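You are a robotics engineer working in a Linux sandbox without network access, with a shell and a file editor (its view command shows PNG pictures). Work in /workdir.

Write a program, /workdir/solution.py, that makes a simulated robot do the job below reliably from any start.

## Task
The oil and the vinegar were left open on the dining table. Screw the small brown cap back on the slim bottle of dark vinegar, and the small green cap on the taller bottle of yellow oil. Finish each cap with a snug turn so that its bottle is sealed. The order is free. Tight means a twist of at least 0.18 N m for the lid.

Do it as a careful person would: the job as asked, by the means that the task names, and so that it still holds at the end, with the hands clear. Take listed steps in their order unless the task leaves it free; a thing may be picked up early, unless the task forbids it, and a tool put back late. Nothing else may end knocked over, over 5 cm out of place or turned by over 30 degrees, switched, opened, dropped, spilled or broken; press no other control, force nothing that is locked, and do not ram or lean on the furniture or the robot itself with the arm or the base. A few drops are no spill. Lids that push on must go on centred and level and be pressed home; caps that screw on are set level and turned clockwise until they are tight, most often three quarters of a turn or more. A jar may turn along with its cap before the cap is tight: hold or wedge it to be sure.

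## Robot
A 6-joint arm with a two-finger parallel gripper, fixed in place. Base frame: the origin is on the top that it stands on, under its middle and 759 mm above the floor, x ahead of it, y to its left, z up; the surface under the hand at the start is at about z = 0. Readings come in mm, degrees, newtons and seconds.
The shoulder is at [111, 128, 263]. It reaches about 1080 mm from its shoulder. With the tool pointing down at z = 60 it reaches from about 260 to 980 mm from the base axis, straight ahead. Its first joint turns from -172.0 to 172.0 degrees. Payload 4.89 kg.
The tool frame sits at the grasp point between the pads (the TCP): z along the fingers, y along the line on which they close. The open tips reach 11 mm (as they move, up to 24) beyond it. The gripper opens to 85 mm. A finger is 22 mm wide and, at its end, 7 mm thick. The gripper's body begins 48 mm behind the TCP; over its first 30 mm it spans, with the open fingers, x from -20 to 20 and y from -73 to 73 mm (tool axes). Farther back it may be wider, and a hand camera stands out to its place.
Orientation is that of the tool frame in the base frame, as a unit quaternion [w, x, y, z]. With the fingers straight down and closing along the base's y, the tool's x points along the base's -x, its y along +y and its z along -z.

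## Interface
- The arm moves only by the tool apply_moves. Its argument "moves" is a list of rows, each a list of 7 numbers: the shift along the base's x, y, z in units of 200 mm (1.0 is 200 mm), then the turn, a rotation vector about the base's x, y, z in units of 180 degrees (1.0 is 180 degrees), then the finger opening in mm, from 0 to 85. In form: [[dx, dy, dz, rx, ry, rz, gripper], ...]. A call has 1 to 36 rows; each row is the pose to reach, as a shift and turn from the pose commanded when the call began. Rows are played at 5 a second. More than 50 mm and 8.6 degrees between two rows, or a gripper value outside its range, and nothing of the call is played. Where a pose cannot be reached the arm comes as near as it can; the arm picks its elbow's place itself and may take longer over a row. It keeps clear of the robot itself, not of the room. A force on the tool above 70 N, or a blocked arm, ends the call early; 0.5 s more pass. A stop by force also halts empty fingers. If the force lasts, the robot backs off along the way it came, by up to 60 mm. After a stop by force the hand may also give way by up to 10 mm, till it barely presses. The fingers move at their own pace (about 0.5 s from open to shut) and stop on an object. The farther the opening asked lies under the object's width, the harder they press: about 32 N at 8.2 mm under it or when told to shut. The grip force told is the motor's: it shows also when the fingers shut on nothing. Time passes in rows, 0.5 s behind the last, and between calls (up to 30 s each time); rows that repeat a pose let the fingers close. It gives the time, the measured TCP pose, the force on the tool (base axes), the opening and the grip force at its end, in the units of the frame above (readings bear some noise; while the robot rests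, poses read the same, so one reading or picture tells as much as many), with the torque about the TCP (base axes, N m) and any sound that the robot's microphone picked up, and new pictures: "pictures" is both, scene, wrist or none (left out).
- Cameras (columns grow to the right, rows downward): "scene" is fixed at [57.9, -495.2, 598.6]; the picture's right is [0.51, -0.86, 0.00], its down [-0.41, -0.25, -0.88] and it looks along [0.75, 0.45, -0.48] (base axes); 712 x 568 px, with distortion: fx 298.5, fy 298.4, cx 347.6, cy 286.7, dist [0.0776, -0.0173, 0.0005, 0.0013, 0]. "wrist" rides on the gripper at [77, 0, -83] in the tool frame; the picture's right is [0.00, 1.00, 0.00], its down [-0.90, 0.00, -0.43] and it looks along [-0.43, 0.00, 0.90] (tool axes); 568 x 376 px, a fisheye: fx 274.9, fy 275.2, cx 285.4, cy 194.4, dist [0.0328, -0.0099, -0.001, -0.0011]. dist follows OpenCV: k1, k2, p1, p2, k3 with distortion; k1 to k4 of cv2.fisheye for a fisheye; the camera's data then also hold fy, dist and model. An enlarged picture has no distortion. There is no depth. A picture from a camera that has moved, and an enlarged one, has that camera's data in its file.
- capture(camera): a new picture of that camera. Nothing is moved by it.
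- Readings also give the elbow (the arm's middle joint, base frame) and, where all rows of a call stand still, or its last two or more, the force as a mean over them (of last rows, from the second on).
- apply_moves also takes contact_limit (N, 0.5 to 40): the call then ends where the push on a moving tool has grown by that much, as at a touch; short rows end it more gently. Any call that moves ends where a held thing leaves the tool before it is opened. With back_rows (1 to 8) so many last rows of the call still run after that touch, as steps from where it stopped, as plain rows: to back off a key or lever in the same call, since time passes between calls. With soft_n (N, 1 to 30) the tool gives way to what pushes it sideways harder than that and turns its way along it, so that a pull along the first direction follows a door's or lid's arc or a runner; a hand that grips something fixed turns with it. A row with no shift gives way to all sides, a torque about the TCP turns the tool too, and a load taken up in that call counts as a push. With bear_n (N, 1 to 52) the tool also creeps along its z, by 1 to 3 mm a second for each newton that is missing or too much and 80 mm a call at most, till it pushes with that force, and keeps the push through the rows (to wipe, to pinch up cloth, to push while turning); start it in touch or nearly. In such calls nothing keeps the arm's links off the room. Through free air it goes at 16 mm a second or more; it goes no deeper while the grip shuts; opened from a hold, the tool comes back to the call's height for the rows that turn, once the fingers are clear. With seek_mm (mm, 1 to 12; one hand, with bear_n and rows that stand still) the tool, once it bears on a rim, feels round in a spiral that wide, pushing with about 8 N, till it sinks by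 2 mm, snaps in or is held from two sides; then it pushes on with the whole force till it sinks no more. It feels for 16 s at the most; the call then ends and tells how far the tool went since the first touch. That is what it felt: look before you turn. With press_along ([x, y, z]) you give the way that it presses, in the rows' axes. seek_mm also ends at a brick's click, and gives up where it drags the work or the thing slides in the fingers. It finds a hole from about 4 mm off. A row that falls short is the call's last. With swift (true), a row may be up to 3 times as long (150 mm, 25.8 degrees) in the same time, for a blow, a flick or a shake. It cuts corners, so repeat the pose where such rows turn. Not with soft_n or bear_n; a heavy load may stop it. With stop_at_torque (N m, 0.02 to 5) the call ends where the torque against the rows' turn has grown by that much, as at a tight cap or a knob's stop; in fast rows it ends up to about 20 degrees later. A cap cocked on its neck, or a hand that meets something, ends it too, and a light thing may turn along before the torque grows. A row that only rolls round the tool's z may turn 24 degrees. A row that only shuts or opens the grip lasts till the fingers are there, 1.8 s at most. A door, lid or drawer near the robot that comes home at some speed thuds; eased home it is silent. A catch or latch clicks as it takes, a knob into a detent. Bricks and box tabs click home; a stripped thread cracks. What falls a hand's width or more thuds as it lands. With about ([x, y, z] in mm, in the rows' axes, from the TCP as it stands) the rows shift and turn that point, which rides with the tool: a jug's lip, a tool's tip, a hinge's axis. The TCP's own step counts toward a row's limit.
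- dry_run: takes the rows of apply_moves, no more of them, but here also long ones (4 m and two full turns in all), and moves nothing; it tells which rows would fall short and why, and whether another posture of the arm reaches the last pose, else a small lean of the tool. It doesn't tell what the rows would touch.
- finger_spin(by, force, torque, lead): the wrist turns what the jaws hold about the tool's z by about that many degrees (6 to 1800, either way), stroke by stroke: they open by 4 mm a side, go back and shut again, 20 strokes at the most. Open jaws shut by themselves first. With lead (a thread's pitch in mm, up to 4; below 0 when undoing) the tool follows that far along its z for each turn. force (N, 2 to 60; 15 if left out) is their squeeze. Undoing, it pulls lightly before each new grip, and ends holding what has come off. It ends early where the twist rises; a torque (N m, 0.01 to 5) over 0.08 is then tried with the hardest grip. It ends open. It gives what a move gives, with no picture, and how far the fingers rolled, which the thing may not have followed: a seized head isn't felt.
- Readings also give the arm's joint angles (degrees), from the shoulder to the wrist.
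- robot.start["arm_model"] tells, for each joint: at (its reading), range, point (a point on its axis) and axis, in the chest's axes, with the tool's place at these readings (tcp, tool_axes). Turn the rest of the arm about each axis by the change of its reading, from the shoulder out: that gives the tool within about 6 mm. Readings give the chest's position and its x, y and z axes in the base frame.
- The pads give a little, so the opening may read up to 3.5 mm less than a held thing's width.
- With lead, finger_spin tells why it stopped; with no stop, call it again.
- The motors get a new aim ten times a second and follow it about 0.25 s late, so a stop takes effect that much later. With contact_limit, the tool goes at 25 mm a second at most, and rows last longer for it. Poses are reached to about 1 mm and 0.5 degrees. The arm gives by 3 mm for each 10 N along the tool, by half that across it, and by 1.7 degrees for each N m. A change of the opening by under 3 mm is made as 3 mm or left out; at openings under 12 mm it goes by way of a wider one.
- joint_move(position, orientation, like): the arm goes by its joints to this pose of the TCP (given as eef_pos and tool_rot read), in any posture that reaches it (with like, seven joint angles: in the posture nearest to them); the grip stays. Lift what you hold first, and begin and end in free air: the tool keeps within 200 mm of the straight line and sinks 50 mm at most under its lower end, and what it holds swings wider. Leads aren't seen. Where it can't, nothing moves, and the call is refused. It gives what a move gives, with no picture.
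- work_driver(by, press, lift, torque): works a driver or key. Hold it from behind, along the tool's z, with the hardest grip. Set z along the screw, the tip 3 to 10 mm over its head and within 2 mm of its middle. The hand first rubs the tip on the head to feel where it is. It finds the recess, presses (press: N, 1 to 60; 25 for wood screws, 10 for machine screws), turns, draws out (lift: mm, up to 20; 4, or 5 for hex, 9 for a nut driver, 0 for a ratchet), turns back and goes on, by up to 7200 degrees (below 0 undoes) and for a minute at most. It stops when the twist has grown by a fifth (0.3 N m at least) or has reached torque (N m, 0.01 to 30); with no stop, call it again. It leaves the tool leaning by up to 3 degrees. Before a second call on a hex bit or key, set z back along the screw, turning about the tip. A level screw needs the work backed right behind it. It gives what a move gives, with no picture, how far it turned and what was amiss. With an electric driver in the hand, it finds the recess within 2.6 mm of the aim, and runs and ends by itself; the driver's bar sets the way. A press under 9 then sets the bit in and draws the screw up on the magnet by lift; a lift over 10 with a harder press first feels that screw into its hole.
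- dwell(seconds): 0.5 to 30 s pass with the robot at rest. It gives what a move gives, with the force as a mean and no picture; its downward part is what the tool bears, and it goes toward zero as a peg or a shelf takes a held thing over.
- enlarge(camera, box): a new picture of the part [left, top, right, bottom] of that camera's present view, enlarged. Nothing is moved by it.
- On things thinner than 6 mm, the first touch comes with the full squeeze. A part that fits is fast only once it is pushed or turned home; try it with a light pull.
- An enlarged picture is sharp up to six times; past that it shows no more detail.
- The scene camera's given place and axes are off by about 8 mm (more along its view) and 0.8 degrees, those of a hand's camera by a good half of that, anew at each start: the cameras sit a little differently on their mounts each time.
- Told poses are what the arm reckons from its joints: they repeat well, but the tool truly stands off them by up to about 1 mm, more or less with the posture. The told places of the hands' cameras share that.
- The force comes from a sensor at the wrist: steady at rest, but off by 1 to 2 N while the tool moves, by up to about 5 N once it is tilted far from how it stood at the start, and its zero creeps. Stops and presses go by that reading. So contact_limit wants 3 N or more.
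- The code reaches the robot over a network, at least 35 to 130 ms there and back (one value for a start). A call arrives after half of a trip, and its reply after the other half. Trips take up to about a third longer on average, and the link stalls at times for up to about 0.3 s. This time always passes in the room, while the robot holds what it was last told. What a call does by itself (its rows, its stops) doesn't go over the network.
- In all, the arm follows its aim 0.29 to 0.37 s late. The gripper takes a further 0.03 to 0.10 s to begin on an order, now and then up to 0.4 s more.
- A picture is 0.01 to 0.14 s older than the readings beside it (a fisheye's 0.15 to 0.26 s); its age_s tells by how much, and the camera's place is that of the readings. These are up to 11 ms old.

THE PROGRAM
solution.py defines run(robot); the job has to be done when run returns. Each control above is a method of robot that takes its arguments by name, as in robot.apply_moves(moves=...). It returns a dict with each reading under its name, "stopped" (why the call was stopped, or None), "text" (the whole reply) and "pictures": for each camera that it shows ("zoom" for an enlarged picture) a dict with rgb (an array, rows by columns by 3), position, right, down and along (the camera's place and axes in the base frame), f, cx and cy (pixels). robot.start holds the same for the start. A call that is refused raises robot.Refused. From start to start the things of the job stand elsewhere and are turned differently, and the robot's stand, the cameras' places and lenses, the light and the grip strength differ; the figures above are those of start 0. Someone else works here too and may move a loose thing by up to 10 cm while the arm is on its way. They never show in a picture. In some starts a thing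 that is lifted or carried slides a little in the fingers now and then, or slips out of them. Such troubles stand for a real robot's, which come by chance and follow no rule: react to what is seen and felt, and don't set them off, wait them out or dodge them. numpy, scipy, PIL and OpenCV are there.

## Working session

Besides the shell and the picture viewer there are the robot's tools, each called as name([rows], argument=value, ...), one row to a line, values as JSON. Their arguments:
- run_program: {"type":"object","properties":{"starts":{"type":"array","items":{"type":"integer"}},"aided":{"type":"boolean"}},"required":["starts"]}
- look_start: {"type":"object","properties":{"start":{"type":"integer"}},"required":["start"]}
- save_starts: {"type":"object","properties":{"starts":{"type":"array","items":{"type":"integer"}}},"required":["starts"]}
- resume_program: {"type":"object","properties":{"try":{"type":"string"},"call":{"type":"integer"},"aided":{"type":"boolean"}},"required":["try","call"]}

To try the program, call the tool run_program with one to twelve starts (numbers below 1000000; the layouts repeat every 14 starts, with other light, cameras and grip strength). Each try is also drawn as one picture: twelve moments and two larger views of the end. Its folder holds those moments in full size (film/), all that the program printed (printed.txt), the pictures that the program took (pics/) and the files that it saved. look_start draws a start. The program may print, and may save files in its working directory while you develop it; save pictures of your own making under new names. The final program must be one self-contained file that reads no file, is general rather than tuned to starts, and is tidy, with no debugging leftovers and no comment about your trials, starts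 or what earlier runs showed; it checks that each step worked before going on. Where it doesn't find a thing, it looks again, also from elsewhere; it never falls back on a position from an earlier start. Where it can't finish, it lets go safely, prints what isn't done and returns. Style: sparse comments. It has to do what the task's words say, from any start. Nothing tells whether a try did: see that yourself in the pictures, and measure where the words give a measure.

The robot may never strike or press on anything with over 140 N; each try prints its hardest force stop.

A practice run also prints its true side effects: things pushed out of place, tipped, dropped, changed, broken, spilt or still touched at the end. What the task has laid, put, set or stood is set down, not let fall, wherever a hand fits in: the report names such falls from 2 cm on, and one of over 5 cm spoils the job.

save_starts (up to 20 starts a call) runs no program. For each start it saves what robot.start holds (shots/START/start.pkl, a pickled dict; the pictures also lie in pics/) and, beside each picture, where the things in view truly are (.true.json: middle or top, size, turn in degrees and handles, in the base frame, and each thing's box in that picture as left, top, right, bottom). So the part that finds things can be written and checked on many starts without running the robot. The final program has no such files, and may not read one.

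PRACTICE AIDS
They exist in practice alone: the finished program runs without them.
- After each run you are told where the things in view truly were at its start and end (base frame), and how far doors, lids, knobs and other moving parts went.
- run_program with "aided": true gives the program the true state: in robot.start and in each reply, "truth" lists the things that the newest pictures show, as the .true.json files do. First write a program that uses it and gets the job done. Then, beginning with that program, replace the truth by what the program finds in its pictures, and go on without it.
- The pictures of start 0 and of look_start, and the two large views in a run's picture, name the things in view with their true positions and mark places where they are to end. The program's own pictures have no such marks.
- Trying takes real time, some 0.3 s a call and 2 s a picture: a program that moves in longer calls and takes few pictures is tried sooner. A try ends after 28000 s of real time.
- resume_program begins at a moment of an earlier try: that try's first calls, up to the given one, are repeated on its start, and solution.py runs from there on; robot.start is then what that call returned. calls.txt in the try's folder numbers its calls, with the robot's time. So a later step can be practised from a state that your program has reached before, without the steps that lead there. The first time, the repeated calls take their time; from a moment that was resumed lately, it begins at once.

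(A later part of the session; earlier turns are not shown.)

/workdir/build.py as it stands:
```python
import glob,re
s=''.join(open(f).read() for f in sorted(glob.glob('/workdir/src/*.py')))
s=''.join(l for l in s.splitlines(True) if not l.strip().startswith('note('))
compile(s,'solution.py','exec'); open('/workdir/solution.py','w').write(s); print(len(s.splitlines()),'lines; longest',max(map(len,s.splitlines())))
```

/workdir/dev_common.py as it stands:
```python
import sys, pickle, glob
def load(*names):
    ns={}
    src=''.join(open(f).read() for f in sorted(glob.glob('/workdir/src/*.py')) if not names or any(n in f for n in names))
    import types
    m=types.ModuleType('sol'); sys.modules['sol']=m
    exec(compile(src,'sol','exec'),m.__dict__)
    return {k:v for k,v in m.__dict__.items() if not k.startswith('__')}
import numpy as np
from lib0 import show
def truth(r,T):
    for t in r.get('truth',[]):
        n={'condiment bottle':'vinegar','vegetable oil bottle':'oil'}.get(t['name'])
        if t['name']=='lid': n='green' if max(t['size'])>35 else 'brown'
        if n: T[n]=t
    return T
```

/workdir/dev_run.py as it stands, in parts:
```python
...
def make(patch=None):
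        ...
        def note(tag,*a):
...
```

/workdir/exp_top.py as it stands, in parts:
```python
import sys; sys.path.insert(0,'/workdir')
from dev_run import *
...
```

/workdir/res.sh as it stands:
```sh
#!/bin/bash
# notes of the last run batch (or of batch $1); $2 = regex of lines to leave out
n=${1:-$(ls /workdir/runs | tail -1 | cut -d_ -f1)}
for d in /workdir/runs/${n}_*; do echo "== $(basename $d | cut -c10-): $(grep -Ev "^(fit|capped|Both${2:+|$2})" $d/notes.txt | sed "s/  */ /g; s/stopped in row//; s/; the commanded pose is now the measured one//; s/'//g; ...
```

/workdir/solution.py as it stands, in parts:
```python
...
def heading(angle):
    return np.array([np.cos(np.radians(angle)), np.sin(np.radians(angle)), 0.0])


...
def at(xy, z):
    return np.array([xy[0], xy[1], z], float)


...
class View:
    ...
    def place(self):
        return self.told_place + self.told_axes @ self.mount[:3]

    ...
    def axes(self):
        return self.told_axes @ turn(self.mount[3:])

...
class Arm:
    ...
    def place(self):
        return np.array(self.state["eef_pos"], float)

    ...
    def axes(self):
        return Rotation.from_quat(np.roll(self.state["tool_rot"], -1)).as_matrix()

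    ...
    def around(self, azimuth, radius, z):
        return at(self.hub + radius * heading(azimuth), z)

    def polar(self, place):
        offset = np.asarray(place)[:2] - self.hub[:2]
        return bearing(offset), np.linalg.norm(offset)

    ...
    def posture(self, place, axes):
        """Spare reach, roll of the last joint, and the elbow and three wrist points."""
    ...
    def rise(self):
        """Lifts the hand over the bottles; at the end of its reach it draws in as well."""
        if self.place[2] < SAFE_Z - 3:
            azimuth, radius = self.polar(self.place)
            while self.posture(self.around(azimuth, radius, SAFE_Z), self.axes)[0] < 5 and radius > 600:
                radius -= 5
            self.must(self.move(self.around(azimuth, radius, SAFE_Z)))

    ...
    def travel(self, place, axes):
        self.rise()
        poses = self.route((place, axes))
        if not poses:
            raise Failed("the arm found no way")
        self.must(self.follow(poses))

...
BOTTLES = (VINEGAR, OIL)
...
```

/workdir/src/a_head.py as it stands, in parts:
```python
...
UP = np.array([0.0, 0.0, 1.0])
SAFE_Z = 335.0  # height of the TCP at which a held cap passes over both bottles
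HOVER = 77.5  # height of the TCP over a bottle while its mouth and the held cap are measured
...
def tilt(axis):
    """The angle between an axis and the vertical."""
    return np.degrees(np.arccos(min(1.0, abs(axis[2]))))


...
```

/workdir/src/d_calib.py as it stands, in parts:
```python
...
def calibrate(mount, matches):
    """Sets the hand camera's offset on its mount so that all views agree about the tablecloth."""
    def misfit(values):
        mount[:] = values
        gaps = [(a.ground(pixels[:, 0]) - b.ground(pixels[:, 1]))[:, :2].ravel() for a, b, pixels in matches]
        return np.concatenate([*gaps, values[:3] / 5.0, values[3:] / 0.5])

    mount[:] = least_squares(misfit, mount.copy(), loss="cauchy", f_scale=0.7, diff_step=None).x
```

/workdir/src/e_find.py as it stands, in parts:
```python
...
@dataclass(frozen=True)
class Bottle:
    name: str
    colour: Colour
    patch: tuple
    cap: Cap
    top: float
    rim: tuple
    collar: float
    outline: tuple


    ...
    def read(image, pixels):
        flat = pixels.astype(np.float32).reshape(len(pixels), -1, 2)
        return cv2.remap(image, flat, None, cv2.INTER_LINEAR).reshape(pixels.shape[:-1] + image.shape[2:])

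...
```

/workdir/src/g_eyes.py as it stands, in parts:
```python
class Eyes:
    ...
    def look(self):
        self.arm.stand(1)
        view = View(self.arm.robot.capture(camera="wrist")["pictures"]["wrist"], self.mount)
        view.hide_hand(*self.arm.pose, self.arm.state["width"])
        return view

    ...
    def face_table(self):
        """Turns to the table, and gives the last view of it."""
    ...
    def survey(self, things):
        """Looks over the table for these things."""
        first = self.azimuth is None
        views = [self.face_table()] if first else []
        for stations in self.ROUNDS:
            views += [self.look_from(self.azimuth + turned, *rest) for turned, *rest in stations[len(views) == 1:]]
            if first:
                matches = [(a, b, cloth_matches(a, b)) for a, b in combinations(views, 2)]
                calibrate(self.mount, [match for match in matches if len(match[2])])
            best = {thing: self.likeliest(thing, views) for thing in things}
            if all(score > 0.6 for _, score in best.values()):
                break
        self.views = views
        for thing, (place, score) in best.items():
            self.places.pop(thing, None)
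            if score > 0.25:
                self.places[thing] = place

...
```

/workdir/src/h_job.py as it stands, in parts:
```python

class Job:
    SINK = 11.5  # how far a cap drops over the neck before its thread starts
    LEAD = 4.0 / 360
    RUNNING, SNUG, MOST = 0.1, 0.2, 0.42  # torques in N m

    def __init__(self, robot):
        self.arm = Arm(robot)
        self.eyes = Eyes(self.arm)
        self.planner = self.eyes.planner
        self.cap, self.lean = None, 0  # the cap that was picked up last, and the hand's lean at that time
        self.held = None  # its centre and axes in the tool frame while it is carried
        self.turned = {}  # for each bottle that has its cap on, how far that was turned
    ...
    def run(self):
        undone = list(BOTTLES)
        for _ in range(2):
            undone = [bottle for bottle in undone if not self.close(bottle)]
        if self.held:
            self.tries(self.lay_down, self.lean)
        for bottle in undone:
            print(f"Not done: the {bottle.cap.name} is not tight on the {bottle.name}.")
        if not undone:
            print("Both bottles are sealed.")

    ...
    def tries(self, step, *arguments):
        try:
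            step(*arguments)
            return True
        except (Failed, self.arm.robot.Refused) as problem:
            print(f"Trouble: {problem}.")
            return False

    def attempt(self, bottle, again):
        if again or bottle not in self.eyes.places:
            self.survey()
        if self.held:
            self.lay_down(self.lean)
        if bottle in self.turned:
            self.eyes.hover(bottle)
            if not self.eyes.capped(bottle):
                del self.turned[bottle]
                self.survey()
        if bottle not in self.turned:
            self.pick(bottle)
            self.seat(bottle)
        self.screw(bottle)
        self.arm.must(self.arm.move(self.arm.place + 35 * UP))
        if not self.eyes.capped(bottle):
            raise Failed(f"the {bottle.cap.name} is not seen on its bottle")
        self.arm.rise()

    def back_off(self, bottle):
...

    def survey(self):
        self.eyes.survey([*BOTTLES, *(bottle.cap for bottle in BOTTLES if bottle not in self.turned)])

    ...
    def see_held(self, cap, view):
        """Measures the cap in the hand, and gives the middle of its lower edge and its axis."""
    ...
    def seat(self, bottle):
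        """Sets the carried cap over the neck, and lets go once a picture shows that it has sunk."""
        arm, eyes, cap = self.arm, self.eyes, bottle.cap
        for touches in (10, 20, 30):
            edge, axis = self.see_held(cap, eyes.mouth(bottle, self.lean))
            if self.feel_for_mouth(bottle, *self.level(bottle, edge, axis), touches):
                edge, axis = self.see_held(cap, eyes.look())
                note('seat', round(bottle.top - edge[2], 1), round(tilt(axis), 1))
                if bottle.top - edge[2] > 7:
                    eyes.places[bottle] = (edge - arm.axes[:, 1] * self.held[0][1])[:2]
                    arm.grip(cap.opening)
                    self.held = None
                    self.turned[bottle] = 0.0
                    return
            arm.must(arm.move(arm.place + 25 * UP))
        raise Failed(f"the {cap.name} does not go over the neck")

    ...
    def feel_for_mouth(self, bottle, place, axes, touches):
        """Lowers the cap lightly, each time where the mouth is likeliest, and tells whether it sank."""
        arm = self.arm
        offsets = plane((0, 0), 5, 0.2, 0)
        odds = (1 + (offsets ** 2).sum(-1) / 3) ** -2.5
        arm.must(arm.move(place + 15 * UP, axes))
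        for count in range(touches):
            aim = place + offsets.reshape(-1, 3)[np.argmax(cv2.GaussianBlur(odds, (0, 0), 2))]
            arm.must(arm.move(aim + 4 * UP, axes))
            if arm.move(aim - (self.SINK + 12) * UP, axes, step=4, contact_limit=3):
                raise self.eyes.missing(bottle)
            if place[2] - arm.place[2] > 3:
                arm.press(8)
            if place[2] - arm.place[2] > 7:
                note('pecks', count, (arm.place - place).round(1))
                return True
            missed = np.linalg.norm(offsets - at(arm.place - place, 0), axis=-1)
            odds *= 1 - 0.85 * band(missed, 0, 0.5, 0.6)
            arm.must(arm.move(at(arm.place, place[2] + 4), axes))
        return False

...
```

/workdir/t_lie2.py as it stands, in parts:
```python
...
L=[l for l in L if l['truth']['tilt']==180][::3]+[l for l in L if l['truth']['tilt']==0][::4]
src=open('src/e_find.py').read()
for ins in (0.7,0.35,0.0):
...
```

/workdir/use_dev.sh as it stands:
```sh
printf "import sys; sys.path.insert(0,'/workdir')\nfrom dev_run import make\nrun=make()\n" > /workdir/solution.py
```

```bash
cd /workdir && cat > exp_move.py <<'E'
# practice only: shifts the believed place of a thing, as if the thing had been moved after it was seen
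import sys; sys.path.insert(0,'/workdir')
from dev_run import *
def patch(job,T):
    import sol
    arm,eyes=job.arm,job.eyes
    rng=np.random.default_rng(int(abs(arm.place[0])*10)+int(abs(arm.place[1])*10))
    def shift(thing,lo=20,hi=100):
        d=rng.uniform(lo,hi)*sol.heading(rng.uniform(0,360))[:2]
        eyes.places[thing]=eyes.places[thing]+d; sol.note('SHIFT',thing.name[:5],d.round())
    plan={b:rng.permutation(4)[:2].tolist() for b in sol.BOTTLES}
    pick,seat,take,approach=job.pick,job.seat,job.take,job.approach
    cur=[None]
    def hit(b,k):
        if k in plan[b]: plan[b].remove(k); return True
    def pick2(b):
        cur[0]=b
        if hit(b,0): shift(b.cap)
        elif hit(b,1): shift(sol.BOTTLES[rng.integers(2)])
        pick(b)
    def seat2(b):
        if hit(b,2): shift(b)
        seat(b)
    def take2(cap,place,axes):
        if hit(cur[0],3):
            old=eyes.places[cap].copy(); shift(cap,12,45); place=place+sol.at(eyes.places[cap]-old,0)
        take(cap,place,axes)
    job.pick,job.seat,job.take=pick2,seat2,take2
    job.run()
run=make(patch)
E
cp exp_move.py solution.py
```

```text
(no output)
```

run_program(starts=[84,85,86,87,88,89], aided=true)

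```text
start 84: the program ran to its end; ended at 350 s after 268 calls; force stops 0; side effects: none; picture: runs/036_start84/film.png
truly, at the start (base frame, mm): condiment bottle middle [520.0, -518.0, 117.0], turned -106.0 degrees; vegetable oil bottle middle [662.0, -642.0, 137.0], turned 160.0 degrees
truly, at the end (base frame, mm): condiment bottle middle [519.0, -517.0, 117.0], turned -112.0 degrees; vegetable oil bottle middle [662.0, -643.0, 137.0], turned 158.0 degrees
truly, parts that move: friday evening lid turns from 0 (shut) to 85 (open) degrees: -0 at the start, -0 to -0 on the way, -0 at the end; saturday evening lid turns from 0 (shut) to 85 (open) degrees: -0 at the start, -0 to -0 on the way, -0 at the end; thursday evening lid turns from 0 (shut) to 85 (open) degrees: -0 at the start, -0 to -0 on the way, -0 at the end; friday morning lid turns from 0 (shut) to 85 (open) degrees: -0 at the start, -0 to -0 on the way, -0 at the end; saturday morning lid turns from 0 (shut) to 85 (open) degrees: -0 at the start, -0 to -0 on the way, -0 at the end; thursday morning lid turns from 0 (shut) to 85 (open) degrees: -0 at the start, -0 to -0 on the way, -0 at the end; sunday evening lid turns from 0 (shut) to 85 (open) degrees: -0 at the start, -0 to -0 on the way, -0 at the end; wednesday evening lid turns from 0 (shut) to 85 (open) degrees: -0 at the start, -0 to -0 on the way, -0 at the end
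Trouble: the brown cap is not where it was seen.
Trouble: the vinegar bottle is not where it was seen.
Trouble: the green cap was not gripped.
Both bottles are sealed.

start 85: the program ran to its end; ended at 357 s after 279 calls; force stops 0; side effects: none; picture: runs/036_start85/film.png
truly, at the start (base frame, mm): condiment bottle middle [337.0, 744.0, 117.0], turned 153.0 degrees; vegetable oil bottle middle [-19.0, 764.0, 137.0], turned 128.0 degrees
truly, at the end (base frame, mm): condiment bottle middle [339.0, 745.0, 117.0], turned 133.0 degrees; vegetable oil bottle middle [-19.0, 764.0, 137.0], turned 136.0 degrees
truly, parts that move: sunday evening lid turns from 0 (shut) to 85 (open) degrees: -0 at the start, -0 to -0 on the way, -0 at the end; saturday evening lid turns from 0 (shut) to 85 (open) degrees: -0 at the start, -0 to -0 on the way, -0 at the end; friday evening lid turns from 0 (shut) to 85 (open) degrees: -0 at the start, -0 to -0 on the way, -0 at the end; sunday morning lid turns from 0 (shut) to 85 (open) degrees: -0 at the start, -0 to -0 on the way, -0 at the end; thursday evening lid turns from 0 (shut) to 85 (open) degrees: -0 at the start, -0 to -0 on the way, -0 at the end; wednesday evening lid turns from 0 (shut) to 85 (open) degrees: -0 at the start, -0 to -0 on the way, -0 at the end; tuesday evening lid turns from 0 (shut) to 85 (open) degrees: -0 at the start, -0 to -0 on the way, -0 at the end; monday evening lid turns from 0 (shut) to 85 (open) degrees: -0 at the start, -0 to -0 on the way, -0 at the end
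Trouble: the oil bottle has been moved.
Trouble: something is in the way of the brown cap.
Trouble: the green cap was not gripped.
Trouble: the oil bottle is not where it was seen.
Both bottles are sealed.

start 86: the program ran to its end; ended at 295 s after 217 calls; force stops 0; side effects: none; picture: runs/036_start86/film.png
truly, at the start (base frame, mm): condiment bottle middle [640.0, -96.0, 117.0], turned 118.0 degrees; vegetable oil bottle middle [854.0, -62.0, 137.0], turned 90.0 degrees; persimmon middle [389.0, 78.0, 31.0], turned -180.0 degrees
truly, at the end (base frame, mm): condiment bottle middle [640.0, -96.0, 117.0], turned 108.0 degrees; vegetable oil bottle middle [852.0, -63.0, 137.0], turned 92.0 degrees
truly, parts that move: wednesday evening lid turns from 0 (shut) to 85 (open) degrees: -0 at the start, -0 to -0 on the way, -0 at the end; thursday evening lid turns from 0 (shut) to 85 (open) degrees: -0 at the start, -0 to -0 on the way, -0 at the end; tuesday evening lid turns from 0 (shut) to 85 (open) degrees: -0 at the start, -0 to -0 on the way, -0 at the end; friday evening lid turns from 0 (shut) to 85 (open) degrees: -0 at the start, -0 to -0 on the way, -0 at the end; monday evening lid turns from 0 (shut) to 85 (open) degrees: -0 at the start, -0 to -0 on the way, -0 at the end; sunday evening lid turns from 0 (shut) to 85 (open) degrees: -0 at the start, -0 to -0 on the way, -0 at the end; saturday evening lid turns from 0 (shut) to 85 (open) degrees: -0 at the start, -0 to -0 on the way, -0 at the end; sunday morning lid turns from 0 (shut) to 85 (open) degrees: -0 at the start, -0 to -0 on the way, -0 at the end
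Trouble: something is in the way of the brown cap.
Trouble: the green cap is not where it was seen.
Trouble: the vinegar bottle has been moved.
Both bottles are sealed.

start 87: the program ran to its end; ended at 398 s after 285 calls; force stops 0; side effects: none; picture: runs/036_start87/film.png
truly, at the start (base frame, mm): condiment bottle middle [550.0, -334.0, 117.0], turned 93.0 degrees; vegetable oil bottle middle [890.0, -150.0, 137.0], turned 63.0 degrees
truly, at the end (base frame, mm): condiment bottle middle [550.0, -335.0, 117.0], turned 85.0 degrees; vegetable oil bottle middle [889.0, -151.0, 137.0], turned 64.0 degrees
truly, parts that move: sunday evening lid turns from 0 (shut) to 85 (open) degrees: -0 at the start, -0 to -0 on the way, -0 at the end; saturday evening lid turns from 0 (shut) to 85 (open) degrees: -0 at the start, -0 to -0 on the way, -0 at the end; friday evening lid turns from 0 (shut) to 85 (open) degrees: -0 at the start, -0 to -0 on the way, -0 at the end; thursday evening lid turns from 0 (shut) to 85 (open) degrees: -0 at the start, -0 to -0 on the way, -0 at the end; sunday morning lid turns from 0 (shut) to 85 (open) degrees: -0 at the start, -0 to -0 on the way, -0 at the end; saturday morning lid turns from 0 (shut) to 85 (open) degrees: -0 at the start, -0 to -0 on the way, -0 at the end; wednesday evening lid turns from 0 (shut) to 85 (open) degrees: -0 at the start, -0 to -0 on the way, -0 at the end; tuesday evening lid turns from 0 (shut) to 85 (open) degrees: -0 at the start, -0 to -0 on the way, -0 at the end
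Trouble: the brown cap is not where it was seen.
Trouble: the brown cap was not gripped.
Trouble: the green cap is not where it was seen.
Trouble: the oil bottle is not where it was seen.
Both bottles are sealed.

start 88: the program ran to its end; ended at 421 s after 321 calls; force stops 0; side effects: none; picture: runs/036_start88/film.png
truly, at the start (base frame, mm): condiment bottle middle [587.0, -205.0, 117.0], turned 7.0 degrees; vegetable oil bottle middle [821.0, -450.0, 137.0], turned 174.0 degrees
truly, at the end (base frame, mm): condiment bottle middle [588.0, -206.0, 117.0], turned -5.0 degrees; vegetable oil bottle middle [821.0, -449.0, 137.0], turned 179.0 degrees
truly, parts that move: sunday evening lid turns from 0 (shut) to 85 (open) degrees: -0 at the start, -0 to -0 on the way, -0 at the end; saturday evening lid turns from 0 (shut) to 85 (open) degrees: -0 at the start, -0 to -0 on the way, -0 at the end; friday evening lid turns from 0 (shut) to 85 (open) degrees: -0 at the start, -0 to -0 on the way, -0 at the end; thursday evening lid turns from 0 (shut) to 85 (open) degrees: -0 at the start, -0 to -0 on the way, -0 at the end; sunday morning lid turns from 0 (shut) to 85 (open) degrees: -0 at the start, -0 to -0 on the way, -0 at the end; saturday morning lid turns from 0 (shut) to 85 (open) degrees: -0 at the start, -0 to -0 on the way, -0 at the end; friday morning lid turns from 0 (shut) to 85 (open) degrees: -0 at the start, -0 to -0 on the way, -0 at the end; wednesday evening lid turns from 0 (shut) to 85 (open) degrees: -0 at the start, -0 to -0 on the way, -0 at the end
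Trouble: the vinegar bottle has been moved.
Trouble: the vinegar bottle is not where it was seen.
Trouble: the green cap is not where it was seen.
Trouble: something is in the way of the green cap.
Both bottles are sealed.

start 89: the program ran to its end; ended at 351 s after 263 calls; force stops 0; side effects: none; picture: runs/036_start89/film.png
truly, at the start (base frame, mm): condiment bottle middle [309.0, -551.0, 117.0], turned 96.0 degrees; vegetable oil bottle middle [268.0, -861.0, 137.0], turned -79.0 degrees; lid middle [130.0, -730.0, 9.0], turned 90.0 degrees
truly, at the end (base frame, mm): condiment bottle middle [309.0, -551.0, 117.0], turned 85.0 degrees; vegetable oil bottle middle [267.0, -862.0, 137.0], turned -83.0 degrees
truly, parts that move: sunday evening lid turns from 0 (shut) to 85 (open) degrees: -0 at the start, -0 to -0 on the way, -0 at the end; saturday evening lid turns from 0 (shut) to 85 (open) degrees: -0 at the start, -0 to -0 on the way, -0 at the end; friday evening lid turns from 0 (shut) to 85 (open) degrees: -0 at the start, -0 to -0 on the way, -0 at the end; thursday evening lid turns from 0 (shut) to 85 (open) degrees: -0 at the start, -0 to -0 on the way, -0 at the end; sunday morning lid turns from 0 (shut) to 85 (open) degrees: -0 at the start, -0 to -0 on the way, -0 at the end; wednesday evening lid turns from 0 (shut) to 85 (open) degrees: -0 at the start, -0 to -0 on the way, -0 at the end; saturday morning lid turns from 0 (shut) to 85 (open) degrees: -0 at the start, -0 to -0 on the way, -0 at the end; friday morning lid turns from 0 (shut) to 85 (open) degrees: -0 at the start, -0 to -0 on the way, -0 at the end
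Trouble: the brown cap is not where it was seen.
Trouble: the green cap is not where it was seen.
Trouble: the oil bottle is not where it was seen.
MOVED green [348.0, -381.0, 414.0] [123.0, -459.0, 9.0] 0 226.8
Trouble: stopped in row 9: the held thing left the tool; the commanded pose is now the measured one.
Both bottles are sealed.
```

```bash
cd /workdir && cp fallback_v2.py solution.py; bash res.sh 036 "hollow|lies|grip |rose|pecks|held|firm|shares" 1500
```

```text
== 84: SHIFT brown [-36. -25.] |Trouble: the brown cap is not where it was seen.|SHIFT vineg [-50. 75.] |Trouble: the vinegar bottle is not where it was seen.|seat 12.6 0.6 brown z231 t0|done true 269 b-6|SHIFT oil b [ -6. -53.] |SHIFT green [ 2. 43.] |Trouble: the green cap was not gripped.|seat 12.5 0.3 green z271 t0|done true 269 b-2|END {vinegar: (117, 0), oil: (137, 0), brown: (228, 0), green: (268, 0)}|
== 85: SHIFT oil b [-24. 76.] |Trouble: the oil bottle has been moved.|SHIFT brown [15. 13.] |Trouble: something is in the way of the brown cap.|seat 10.6 3.7 brown z231 t0|done true 269 b-20|SHIFT green [ 1. -36.] |Trouble: the green cap was not gripped.|SHIFT oil b [-6. 77.] |Trouble: the oil bottle is not where it was seen.|seat 12.1 0.2 green z271 t0|done true 271 b8|END {vinegar: (117, 0), oil: (137, 0), green: (268, 0), brown: (228, 0)}|
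== 86: SHIFT brown [ 0. 23.] |Trouble: something is in the way of the brown cap.|SHIFT vineg [25. 28.] |seat 12.5 0.8 brown z231 t0|done true 269 b-10|SHIFT green [ 35. -14.] |Trouble: the green cap is not where it was seen.|SHIFT vineg [-27. -6.] |Trouble: the vinegar bottle has been moved.|seat 12.5 0.8 green z271 t0|done true 270 b2|END {vinegar: (117, 0), oil: (137, 0), brown: (228, 0), green: (268, 0)}|
== 87: SHIFT brown [-91. 22.] |Trouble: the brown cap is not where it was seen.|SHIFT brown [-30. -18.] |Trouble: the brown cap was not gripped.|seat 13.5 1.5 brown z231 t0|done true 270 b-8|SHIFT green [ 31. -28.] |Trouble: the green cap is not where it was seen.|SHIFT oil b [-69. 35.] |Trouble: the oil bottle is not where it was seen.|seat 12.9 0.5 green z271 t0|done true 270 b0|END {vinegar: (117, 0), oil: (137, 0), green: (268, 0), brown: (228, 0)}|
== 88: SHIFT vineg [-48. -76.] |Trouble: the vinegar bottle has been moved.|SHIFT vineg [-16. -71.] |Trouble: the vinegar bottle is not where it was seen.|seat 12.9 0.7 brown z231 t0|done true 269 b-12|SHIFT green [-67. -44.] |Trouble: the green cap is not where it was seen.|SHIFT green [ 9. 17.] |Trouble: something is in the way of the green cap.|seat 10.7 4.7 green z272 t6|done true 270 b5|END {vinegar: (117, 0), oil: (137, 0), brown: (228, 0), green: (268, 0)}|
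== 89: SHIFT brown [-20. -5.] |Trouble: the brown cap is not where it was seen.|SHIFT oil b [-35. 12.] |seat 11.3 0.8 brown z231 t0|done true 271 b-11|SHIFT green [-27. -4.] |Trouble: the green cap is not where it was seen.|SHIFT oil b [-48. -19.] |Trouble: the oil bottle is not where it was seen.|MOVED green [348, -381, 414] [123, -459, 9] 0 226.8|Trouble:  9: the held thing left the tool.|seat 11.9 1.8 green z271 t0|done true 270 b-5|END {vinegar: (117, 0), oil: (137, 0), brown: (228, 0), green: (268, 0)}|
```

```bash
cd /workdir; grep -il "crack" runs/*/log.txt runs/*/printed.txt runs/*/calls.txt 2>/dev/null | head; grep -h "^grip" runs/0[23]*/notes.txt | awk '{print int($2)}' | sort -n | uniq -c | tr '\n' ';'
```

```text
      6 19;     28 20;      7 21;      5 22;     29 23;     16 24;     14 25;      5 26;      2 27;      8 28;      2 29;      5 30;      7 31;      5 32;      3 33;     10 34;     10 35;     15 36;      6 37;      1 38;      1 39;     12 40;     12 41;      8 42;      5 43;      1 44;
```

View /workdir/runs/035_start108/film.png

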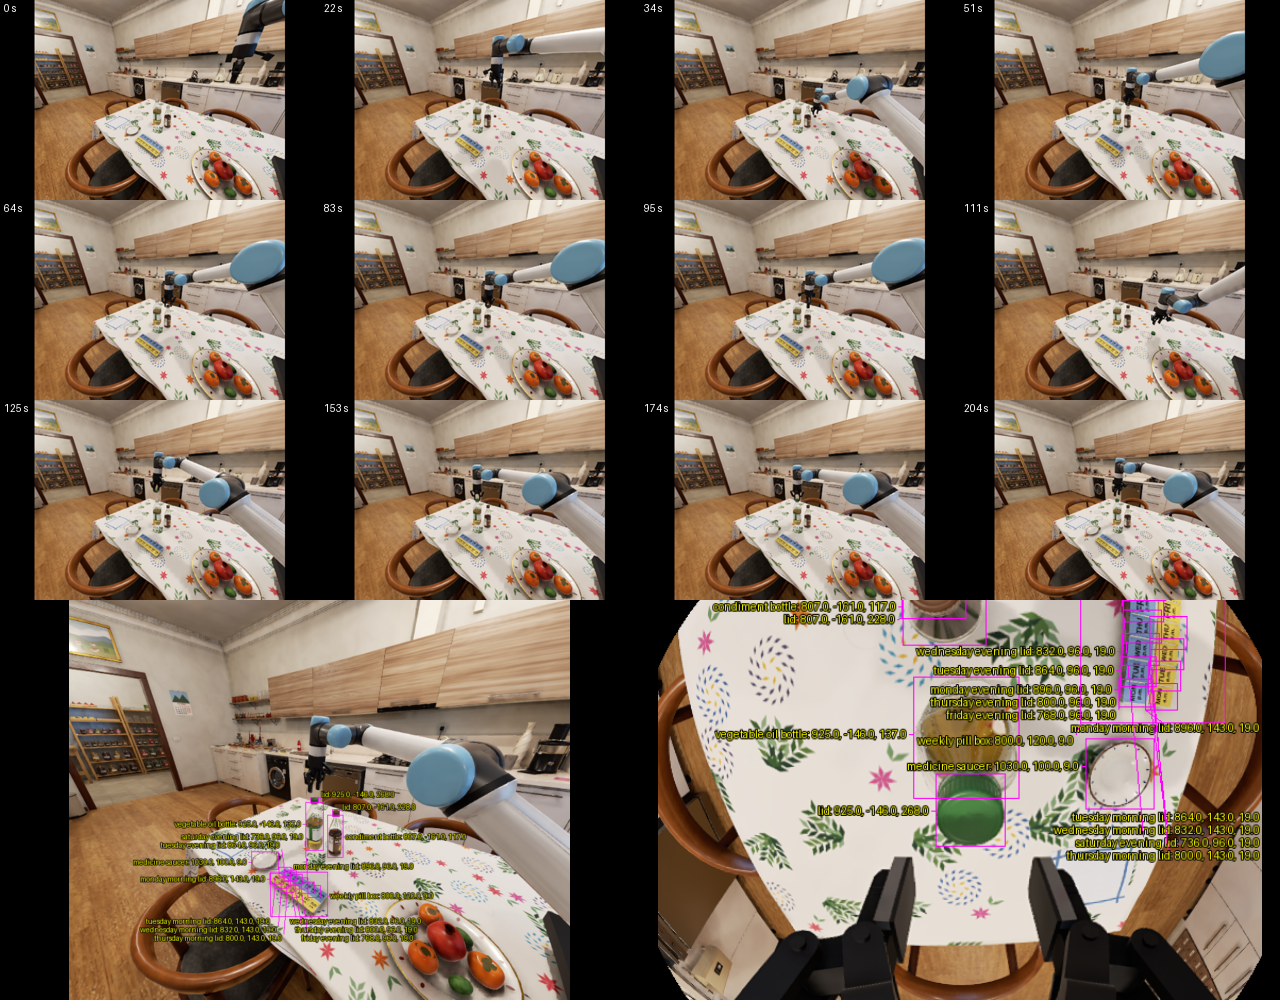

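```bash
cd /workdir && python - <<'E'
def sub(p,a,b):
    s=open(p).read(); assert s.count(a)==1,(p,a,s.count(a)); open(p,'w').write(s.replace(a,b))
sub('src/d_calib.py',", diff_step=None","")
sub('src/g_eyes.py',"""        first = self.azimuth is None
        views = [self.face_table()] if first else []
""","""        views = [self.face_table()] if self.azimuth is None else []
""")
sub('src/g_eyes.py',"            if first:\n","            if not self.views:\n")
sub('src/h_job.py',"""            self.tries(self.lay_down, self.lean)
        for bottle""","""            self.tries(self.lay_down, self.lean)
        self.tries(self.withdraw)
        for bottle""")
sub('src/h_job.py',"""    def survey(self):
""","""    def withdraw(self):
        arm = self.arm
        azimuth, radius = arm.polar(arm.place)
        place = arm.around(azimuth, min(radius, 700), 450)
        arm.travel(place, self.planner.axes(place, np.clip(arm.posture(*arm.pose)[1], -150, 150), 0))

    def survey(self):
""")
sub('src/h_job.py',"""is not seen on its bottle")
        self.arm.rise()
""","""is not seen on its bottle")
""")
sub('src/h_job.py',"""        for count in range(touches):""","""        for _ in range(touches):""")
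sub('src/h_job.py',"note('pecks', count,","note('pecks', _,")
sub('src/h_job.py',"""                edge, axis = self.see_held(cap, eyes.look())
                note('seat', round(bottle.top - edge[2], 1), round(tilt(axis), 1))""","""                edge, _ = self.see_held(cap, eyes.look())
                note('seat', round(bottle.top - edge[2], 1), round(tilt(_), 1))""")
sub('src/h_job.py',"""class Job:
""",'''class Job:
    """Picks up each cap, sets it on its bottle and turns it tight; after a failed step it looks and tries anew."""

''')
sub('src/a_head.py',"""SAFE_Z = 335.0 ""","""SAFE_Z = 335.0 """)
sub('src/e_find.py','''class Bottle:
''','''class Bottle:
    """rim holds the inner and outer radius of the mouth, outline pairs of height and radius."""
''')
sub('build.py',"s=''.join(open(f).read() for f in sorted(glob.glob('/workdir/src/*.py')))","s='\\n\\n\\n'.join(open(f).read().strip('\\n') for f in sorted(glob.glob('/workdir/src/*.py')))+'\\n'")
E
grep -n "rise()" src/*.py; python build.py; python -m pyflakes solution.py 2>&1 | head; python -m pycodestyle --max-line-length=120 solution.py 2>&1 | head; grep -n "#" solution.py; grep -n "note\|truth\|open(\|pickle" solution.py
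python - <<'E'
import ast,re,collections
s=open('/workdir/solution.py').read(); t=ast.parse(s)
words=collections.Counter(re.findall(r'\w+',s))
for n in ast.walk(t):
    if isinstance(n,(ast.FunctionDef,ast.ClassDef)) and words[n.name]<2: print('unused def',n.name)
    if isinstance(n,ast.FunctionDef):
        st={x.id for x in ast.walk(n) if isinstance(x,ast.Name) and isinstance(x.ctx,ast.Store)}|{a.arg for a in n.args.args}
        ld={x.id for x in ast.walk(n) if isinstance(x,ast.Name) and isinstance(x.ctx,ast.Load)}
        if st-ld-{'_','self'}: print('unused in',n.name,st-ld-{'_','self'})
for w,c in words.items():
    if w.isupper() and len(w)>2 and c<2: print('const',w)
E
```

```text
src/c_arm.py:177:        self.rise()
src/g_eyes.py:36:        self.arm.rise()
src/h_job.py:91:        arm.rise()
1196 lines; longest 119
python3.13: No module named pyflakes
python3.13: No module named pycodestyle
15:SAFE_Z = 335.0  # height of the TCP at which a held cap passes over both bottles
16:HOVER = 77.5  # height of the TCP over a bottle while its mouth and the held cap are measured
17:LOOK_Z = 140.0  # height of the TCP for a close look at the table
18:TAKE_LEAN, LAY_LEAN = 35, -50  # taken with one and laid down with the other, a cap makes a quarter turn
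172:    # Spheres (x, y, z, radius) in the tool frame: body, wrist flange and camera.
753:    # Azimuth from the table's middle, radius, height and roll of each look; more looks only if needed.
761:        self.frames = {bottle.cap: np.eye(3) for bottle in BOTTLES}  # z points to a cap's closed end
924:    SINK = 11.5  # how far a cap drops over the neck before its thread starts
926:    RUNNING, SNUG, MOST = 0.1, 0.2, 0.42  # torques in N m
932:        self.cap, self.lean = None, 0  # the cap that was picked up last, and the hand's lean at that time
933:        self.held = None  # its centre and axes in the tool frame while it is carried
934:        self.turned = {}  # for each bottle that has its cap on, how far that was turned
935:        self.free = 0.0  # the turn that is left in this stroke
1180:            # The push keeps the bottle from turning along; the pads carry about as much as they squeeze.
1188:                # It binds early: back it off and start the thread anew.
913:        """Tells whether a bottle under the hand has its cap on, and notes its place."""
const TM_CCOEFF_NORMED
const COLOR_RGB2HSV
```

```bash
cd /workdir && cp solution.py final_v3.py; md5sum solution.py
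```

```text
c03aeee79f63d89ec2ae4c7131e80293  solution.py
```

run_program(starts=[109,110,111,112,113,114,115])

```text
start 109: the program ran to its end; ended at 197 s after 139 calls; force stops 0; side effects: none; picture: runs/037_start109/film.png
truly, at the start (base frame, mm): condiment bottle middle [109.0, 885.0, 117.0], turned -122.0 degrees; vegetable oil bottle middle [60.0, 780.0, 137.0], turned 171.0 degrees; persimmon middle [-78.0, 389.0, 31.0], turned -90.0 degrees; pomegranate middle [-10.0, 350.0, 44.0], turned -70.0 degrees; feijoa middle [-10.0, 428.0, 21.0], turned 180.0 degrees; feijoa middle [-78.0, 311.0, 21.0], turned -60.0 degrees
truly, at the end (base frame, mm): condiment bottle middle [108.0, 886.0, 117.0], turned -138.0 degrees; vegetable oil bottle middle [60.0, 780.0, 137.0], turned 174.0 degrees; lid middle [60.0, 780.0, 268.0], turned 17.0 degrees; lid middle [108.0, 886.0, 228.0], turned 17.0 degrees
truly, parts that move: monday evening lid turns from 0 (shut) to 85 (open) degrees: -0 at the start, -0 to -0 on the way, -0 at the end; tuesday evening lid turns from 0 (shut) to 85 (open) degrees: -0 at the start, -0 to -0 on the way, -0 at the end; wednesday evening lid turns from 0 (shut) to 85 (open) degrees: -0 at the start, -0 to -0 on the way, -0 at the end; thursday evening lid turns from 0 (shut) to 85 (open) degrees: -0 at the start, -0 to -0 on the way, -0 at the end; friday evening lid turns from 0 (shut) to 85 (open) degrees: -0 at the start, -0 to -0 on the way, -0 at the end; saturday evening lid turns from 0 (shut) to 85 (open) degrees: -0 at the start, -0 to -0 on the way, -0 at the end; monday morning lid turns from 0 (shut) to 85 (open) degrees: -0 at the start, -0 to -0 on the way, -0 at the end; tuesday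 morning lid turns from 0 (shut) to 85 (open) degrees: -0 at the start, -0 to -0 on the way, -0 at the end
Both bottles are sealed.

start 110: the program ran to its end; ended at 202 s after 144 calls; force stops 0; side effects: none; picture: runs/037_start110/film.png
truly, at the start (base frame, mm): condiment bottle middle [169.0, 780.0, 117.0], turned -68.0 degrees; vegetable oil bottle middle [47.0, 867.0, 137.0], turned -111.0 degrees
truly, at the end (base frame, mm): condiment bottle middle [169.0, 778.0, 117.0], turned -76.0 degrees; vegetable oil bottle middle [49.0, 868.0, 137.0], turned -107.0 degrees; lid middle [49.0, 868.0, 268.0], turned 19.0 degrees; lid middle [169.0, 778.0, 228.0], turned -1.0 degrees
truly, parts that move: thursday evening lid turns from 0 (shut) to 85 (open) degrees: -0 at the start, -0 to -0 on the way, -0 at the end; wednesday evening lid turns from 0 (shut) to 85 (open) degrees: -0 at the start, -0 to -0 on the way, -0 at the end; tuesday evening lid turns from 0 (shut) to 85 (open) degrees: -0 at the start, -0 to -0 on the way, -0 at the end; monday evening lid turns from 0 (shut) to 85 (open) degrees: -0 at the start, -0 to -0 on the way, -0 at the end; friday evening lid turns from 0 (shut) to 85 (open) degrees: -0 at the start, -0 to -0 on the way, -0 at the end; saturday evening lid turns from 0 (shut) to 85 (open) degrees: -0 at the start, -0 to -0 on the way, -0 at the end; sunday evening lid turns from 0 (shut) to 85 (open) degrees: -0 at the start, -0 to -0 on the way, -0 at the end; friday morning lid turns from 0 (shut) to 85 (open) degrees: -0 at the start, -0 to -0 on the way, -0 at the end
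Both bottles are sealed.

start 111: the program ran to its end; ended at 198 s after 137 calls; force stops 0; side effects: none; picture: runs/037_start111/film.png
truly, at the start (base frame, mm): condiment bottle middle [242.0, -624.0, 117.0], turned 7.0 degrees; vegetable oil bottle middle [683.0, -600.0, 137.0], turned -26.0 degrees
truly, at the end (base frame, mm): condiment bottle middle [241.0, -624.0, 117.0], turned -1.0 degrees; vegetable oil bottle middle [684.0, -601.0, 137.0], turned -18.0 degrees; lid middle [684.0, -601.0, 268.0], turned -113.0 degrees; lid middle [241.0, -624.0, 228.0], turned -152.0 degrees
truly, parts that move: sunday evening lid turns from 0 (shut) to 85 (open) degrees: -0 at the start, -0 to -0 on the way, -0 at the end; saturday evening lid turns from 0 (shut) to 85 (open) degrees: -0 at the start, -0 to -0 on the way, -0 at the end; friday evening lid turns from 0 (shut) to 85 (open) degrees: -0 at the start, -0 to -0 on the way, -0 at the end; sunday morning lid turns from 0 (shut) to 85 (open) degrees: -0 at the start, -0 to -0 on the way, -0 at the end; thursday evening lid turns from 0 (shut) to 85 (open) degrees: -0 at the start, -0 to -0 on the way, -0 at the end; monday evening lid turns from 0 (shut) to 85 (open) degrees: -0 at the start, -0 to -0 on the way, -0 at the end; tuesday evening lid turns from 0 (shut) to 85 (open) degrees: -0 at the start, -0 to -0 on the way, -0 at the end; wednesday evening lid turns from 0 (shut) to 85 (open) degrees: -0 at the start, -0 to -0 on the way, -0 at the end
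Both bottles are sealed.

start 112: the program ran to its end; ended at 210 s after 143 calls; force stops 0; side effects: none; picture: runs/037_start112/film.png
truly, at the start (base frame, mm): condiment bottle middle [520.0, -518.0, 117.0], turned -106.0 degrees; vegetable oil bottle middle [662.0, -642.0, 137.0], turned 160.0 degrees
truly, at the end (base frame, mm): condiment bottle middle [518.0, -518.0, 117.0], turned -111.0 degrees; vegetable oil bottle middle [663.0, -643.0, 137.0], turned 164.0 degrees; lid middle [518.0, -518.0, 228.0], turned 154.0 degrees; lid middle [663.0, -643.0, 268.0], turned -138.0 degrees
truly, parts that move: friday evening lid turns from 0 (shut) to 85 (open) degrees: -0 at the start, -0 to -0 on the way, -0 at the end; thursday evening lid turns from 0 (shut) to 85 (open) degrees: -0 at the start, -0 to -0 on the way, -0 at the end; saturday evening lid turns from 0 (shut) to 85 (open) degrees: -0 at the start, -0 to -0 on the way, -0 at the end; wednesday evening lid turns from 0 (shut) to 85 (open) degrees: -0 at the start, -0 to -0 on the way, -0 at the end; sunday evening lid turns from 0 (shut) to 85 (open) degrees: -0 at the start, -0 to -0 on the way, -0 at the end; tuesday evening lid turns from 0 (shut) to 85 (open) degrees: -0 at the start, -0 to -0 on the way, -0 at the end; monday evening lid turns from 0 (shut) to 85 (open) degrees: -0 at the start, -0 to -0 on the way, -0 at the end; sunday morning lid turns from 0 (shut) to 85 (open) degrees: -0 at the start, -0 to -0 on the way, -0 at the end
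Both bottles are sealed.

start 113: the program ran to its end; ended at 251 s after 199 calls; force stops 0; side effects: none; picture: runs/037_start113/film.png
truly, at the start (base frame, mm): condiment bottle middle [337.0, 744.0, 117.0], turned 153.0 degrees; vegetable oil bottle middle [-19.0, 764.0, 137.0], turned 128.0 degrees
truly, at the end (base frame, mm): condiment bottle middle [339.0, 744.0, 117.0], turned 145.0 degrees; vegetable oil bottle middle [-20.0, 764.0, 137.0], turned 128.0 degrees; lid middle [-20.0, 764.0, 268.0], turned 3.0 degrees; lid middle [339.0, 744.0, 228.0], turned -24.0 degrees
truly, parts that move: sunday evening lid turns from 0 (shut) to 85 (open) degrees: -0 at the start, -0 to -0 on the way, -0 at the end; saturday evening lid turns from 0 (shut) to 85 (open) degrees: -0 at the start, -0 to -0 on the way, -0 at the end; friday evening lid turns from 0 (shut) to 85 (open) degrees: -0 at the start, -0 to -0 on the way, -0 at the end; sunday morning lid turns from 0 (shut) to 85 (open) degrees: -0 at the start, -0 to -0 on the way, -0 at the end; thursday evening lid turns from 0 (shut) to 85 (open) degrees: -0 at the start, -0 to -0 on the way, -0 at the end; wednesday evening lid turns from 0 (shut) to 85 (open) degrees: -0 at the start, -0 to -0 on the way, -0 at the end; tuesday evening lid turns from 0 (shut) to 85 (open) degrees: -0 at the start, -0 to -0 on the way, -0 at the end; saturday morning lid turns from 0 (shut) to 85 (open) degrees: -0 at the start, -0 to -0 on the way, -0 at the end
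Both bottles are sealed.

start 114: the program ran to its end; ended at 218 s after 169 calls; force stops 0; side effects: none; picture: runs/037_start114/film.png
truly, at the start (base frame, mm): condiment bottle middle [640.0, -96.0, 117.0], turned 118.0 degrees; vegetable oil bottle middle [854.0, -62.0, 137.0], turned 90.0 degrees
truly, at the end (base frame, mm): condiment bottle middle [641.0, -95.0, 117.0], turned 112.0 degrees; vegetable oil bottle middle [854.0, -62.0, 137.0], turned 88.0 degrees; lid middle [854.0, -62.0, 268.0], turned -102.0 degrees; lid middle [641.0, -95.0, 228.0], turned -93.0 degrees
truly, parts that move: sunday evening lid turns from 0 (shut) to 85 (open) degrees: -0 at the start, -0 to -0 on the way, -0 at the end; saturday evening lid turns from 0 (shut) to 85 (open) degrees: -0 at the start, -0 to -0 on the way, -0 at the end; friday evening lid turns from 0 (shut) to 85 (open) degrees: -0 at the start, -0 to -0 on the way, -0 at the end; sunday morning lid turns from 0 (shut) to 85 (open) degrees: -0 at the start, -0 to -0 on the way, -0 at the end; thursday evening lid turns from 0 (shut) to 85 (open) degrees: -0 at the start, -0 to -0 on the way, -0 at the end; saturday morning lid turns from 0 (shut) to 85 (open) degrees: -0 at the start, -0 to -0 on the way, -0 at the end; friday morning lid turns from 0 (shut) to 85 (open) degrees: -0 at the start, -0 to -0 on the way, -0 at the end; wednesday evening lid turns from 0 (shut) to 85 (open) degrees: -0 at the start, -0 to -0 on the way, -0 at the end
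Trouble: stopped in row 8: the held thing left the tool; the commanded pose is now the measured one.
Both bottles are sealed.

start 115: the program ran to its end; ended at 223 s after 165 calls; force stops 0; side effects: none; picture: runs/037_start115/film.png
truly, at the start (base frame, mm): condiment bottle middle [550.0, -334.0, 117.0], turned 93.0 degrees; vegetable oil bottle middle [890.0, -150.0, 137.0], turned 63.0 degrees; persimmon middle [389.0, 78.0, 31.0], turned -180.0 degrees; pomegranate middle [350.0, 10.0, 44.0], turned -160.0 degrees; feijoa middle [311.0, 78.0, 21.0], turned -150.0 degrees; feijoa middle [428.0, 10.0, 21.0], turned 90.0 degrees
truly, at the end (base frame, mm): condiment bottle middle [550.0, -335.0, 117.0], turned 90.0 degrees; vegetable oil bottle middle [888.0, -150.0, 137.0], turned 60.0 degrees; lid middle [888.0, -150.0, 268.0], turned -56.0 degrees; lid middle [550.0, -335.0, 228.0], turned 159.0 degrees
truly, parts that move: sunday evening lid turns from 0 (shut) to 85 (open) degrees: -0 at the start, -0 to -0 on the way, -0 at the end; saturday evening lid turns from 0 (shut) to 85 (open) degrees: -0 at the start, -0 to -0 on the way, -0 at the end; friday evening lid turns from 0 (shut) to 85 (open) degrees: -0 at the start, -0 to -0 on the way, -0 at the end; sunday morning lid turns from 0 (shut) to 85 (open) degrees: -0 at the start, -0 to -0 on the way, -0 at the end; thursday evening lid turns from 0 (shut) to 85 (open) degrees: -0 at the start, -0 to -0 on the way, -0 at the end; wednesday evening lid turns from 0 (shut) to 85 (open) degrees: -0 at the start, -0 to -0 on the way, -0 at the end; saturday morning lid turns from 0 (shut) to 85 (open) degrees: -0 at the start, -0 to -0 on the way, -0 at the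 end; tuesday evening lid turns from 0 (shut) to 85 (open) degrees: -0 at the start, -0 to -0 on the way, -0 at the end
Trouble: stopped in row 6: the held thing left the tool; the commanded pose is now the measured one.
Both bottles are sealed.
```

```bash
cd /workdir && ls runs/037_start113 && sed -n '28,110p' runs/037_start113/calls.txt | cut -c1-130
```

```text
calls.txt
film
film.png
pics
printed.txt
solution.py
28 32.7 s enlarge
29 34.3 s apply_moves
30 35.5 s apply_moves
31 36.6 s apply_moves
32 39.1 s apply_moves
33 40.6 s apply_moves
34 43.6 s apply_moves
35 43.7 s dry_run
36 45.6 s apply_moves
37 46.5 s apply_moves
38 46.6 s capture
39 46.7 s enlarge
40 48.0 s apply_moves
41 48.9 s apply_moves
42 48.9 s capture
43 49.0 s enlarge
44 49.2 s enlarge
45 50.7 s apply_moves
46 51.8 s apply_moves
47 53.0 s apply_moves
48 54.1 s apply_moves
49 55.3 s apply_moves
50 56.5 s apply_moves
51 57.6 s apply_moves
52 58.7 s apply_moves
53 59.9 s apply_moves
54 61.1 s apply_moves
55 62.2 s apply_moves
56 63.4 s apply_moves
57 64.5 s apply_moves
58 65.7 s apply_moves
59 66.9 s apply_moves
60 68.0 s apply_moves
61 69.1 s apply_moves
62 70.4 s apply_moves
63 71.5 s apply_moves
64 72.6 s apply_moves
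65 73.8 s apply_moves
66 74.9 s apply_moves
67 76.1 s apply_moves
68 77.3 s apply_moves
69 78.4 s apply_moves
70 79.5 s apply_moves
71 80.8 s apply_moves
72 81.9 s apply_moves
73 83.0 s apply_moves
74 84.3 s apply_moves
75 85.4 s apply_moves
76 86.5 s apply_moves
77 87.9 s apply_moves
78 87.9 s dry_run
79 89.1 s apply_moves
80 90.0 s apply_moves
81 90.0 s capture
82 90.2 s enlarge
83 91.4 s apply_moves
84 92.4 s apply_moves
85 92.4 s capture
86 92.5 s enlarge
87 92.7 s enlarge
88 94.2 s apply_moves
89 95.3 s apply_moves
90 96.5 s apply_moves
91 97.7 s apply_moves
92 98.8 s apply_moves
93 100.0 s apply_moves
94 101.2 s apply_moves
95 102.3 s apply_moves
96 103.5 s apply_moves
97 104.7 s apply_moves
98 105.8 s apply_moves
99 107.0 s apply_moves
100 108.1 s apply_moves
101 109.2 s apply_moves
102 110.5 s apply_moves
103 111.6 s apply_moves
104 112.7 s apply_moves
105 113.9 s apply_moves
106 115.1 s apply_moves
107 116.2 s apply_moves
108 117.4 s apply_moves
109 118.5 s apply_moves
110 119.7 s apply_moves
```

```bash
cd /workdir && bash use_dev.sh
```

```text
(no output)
```

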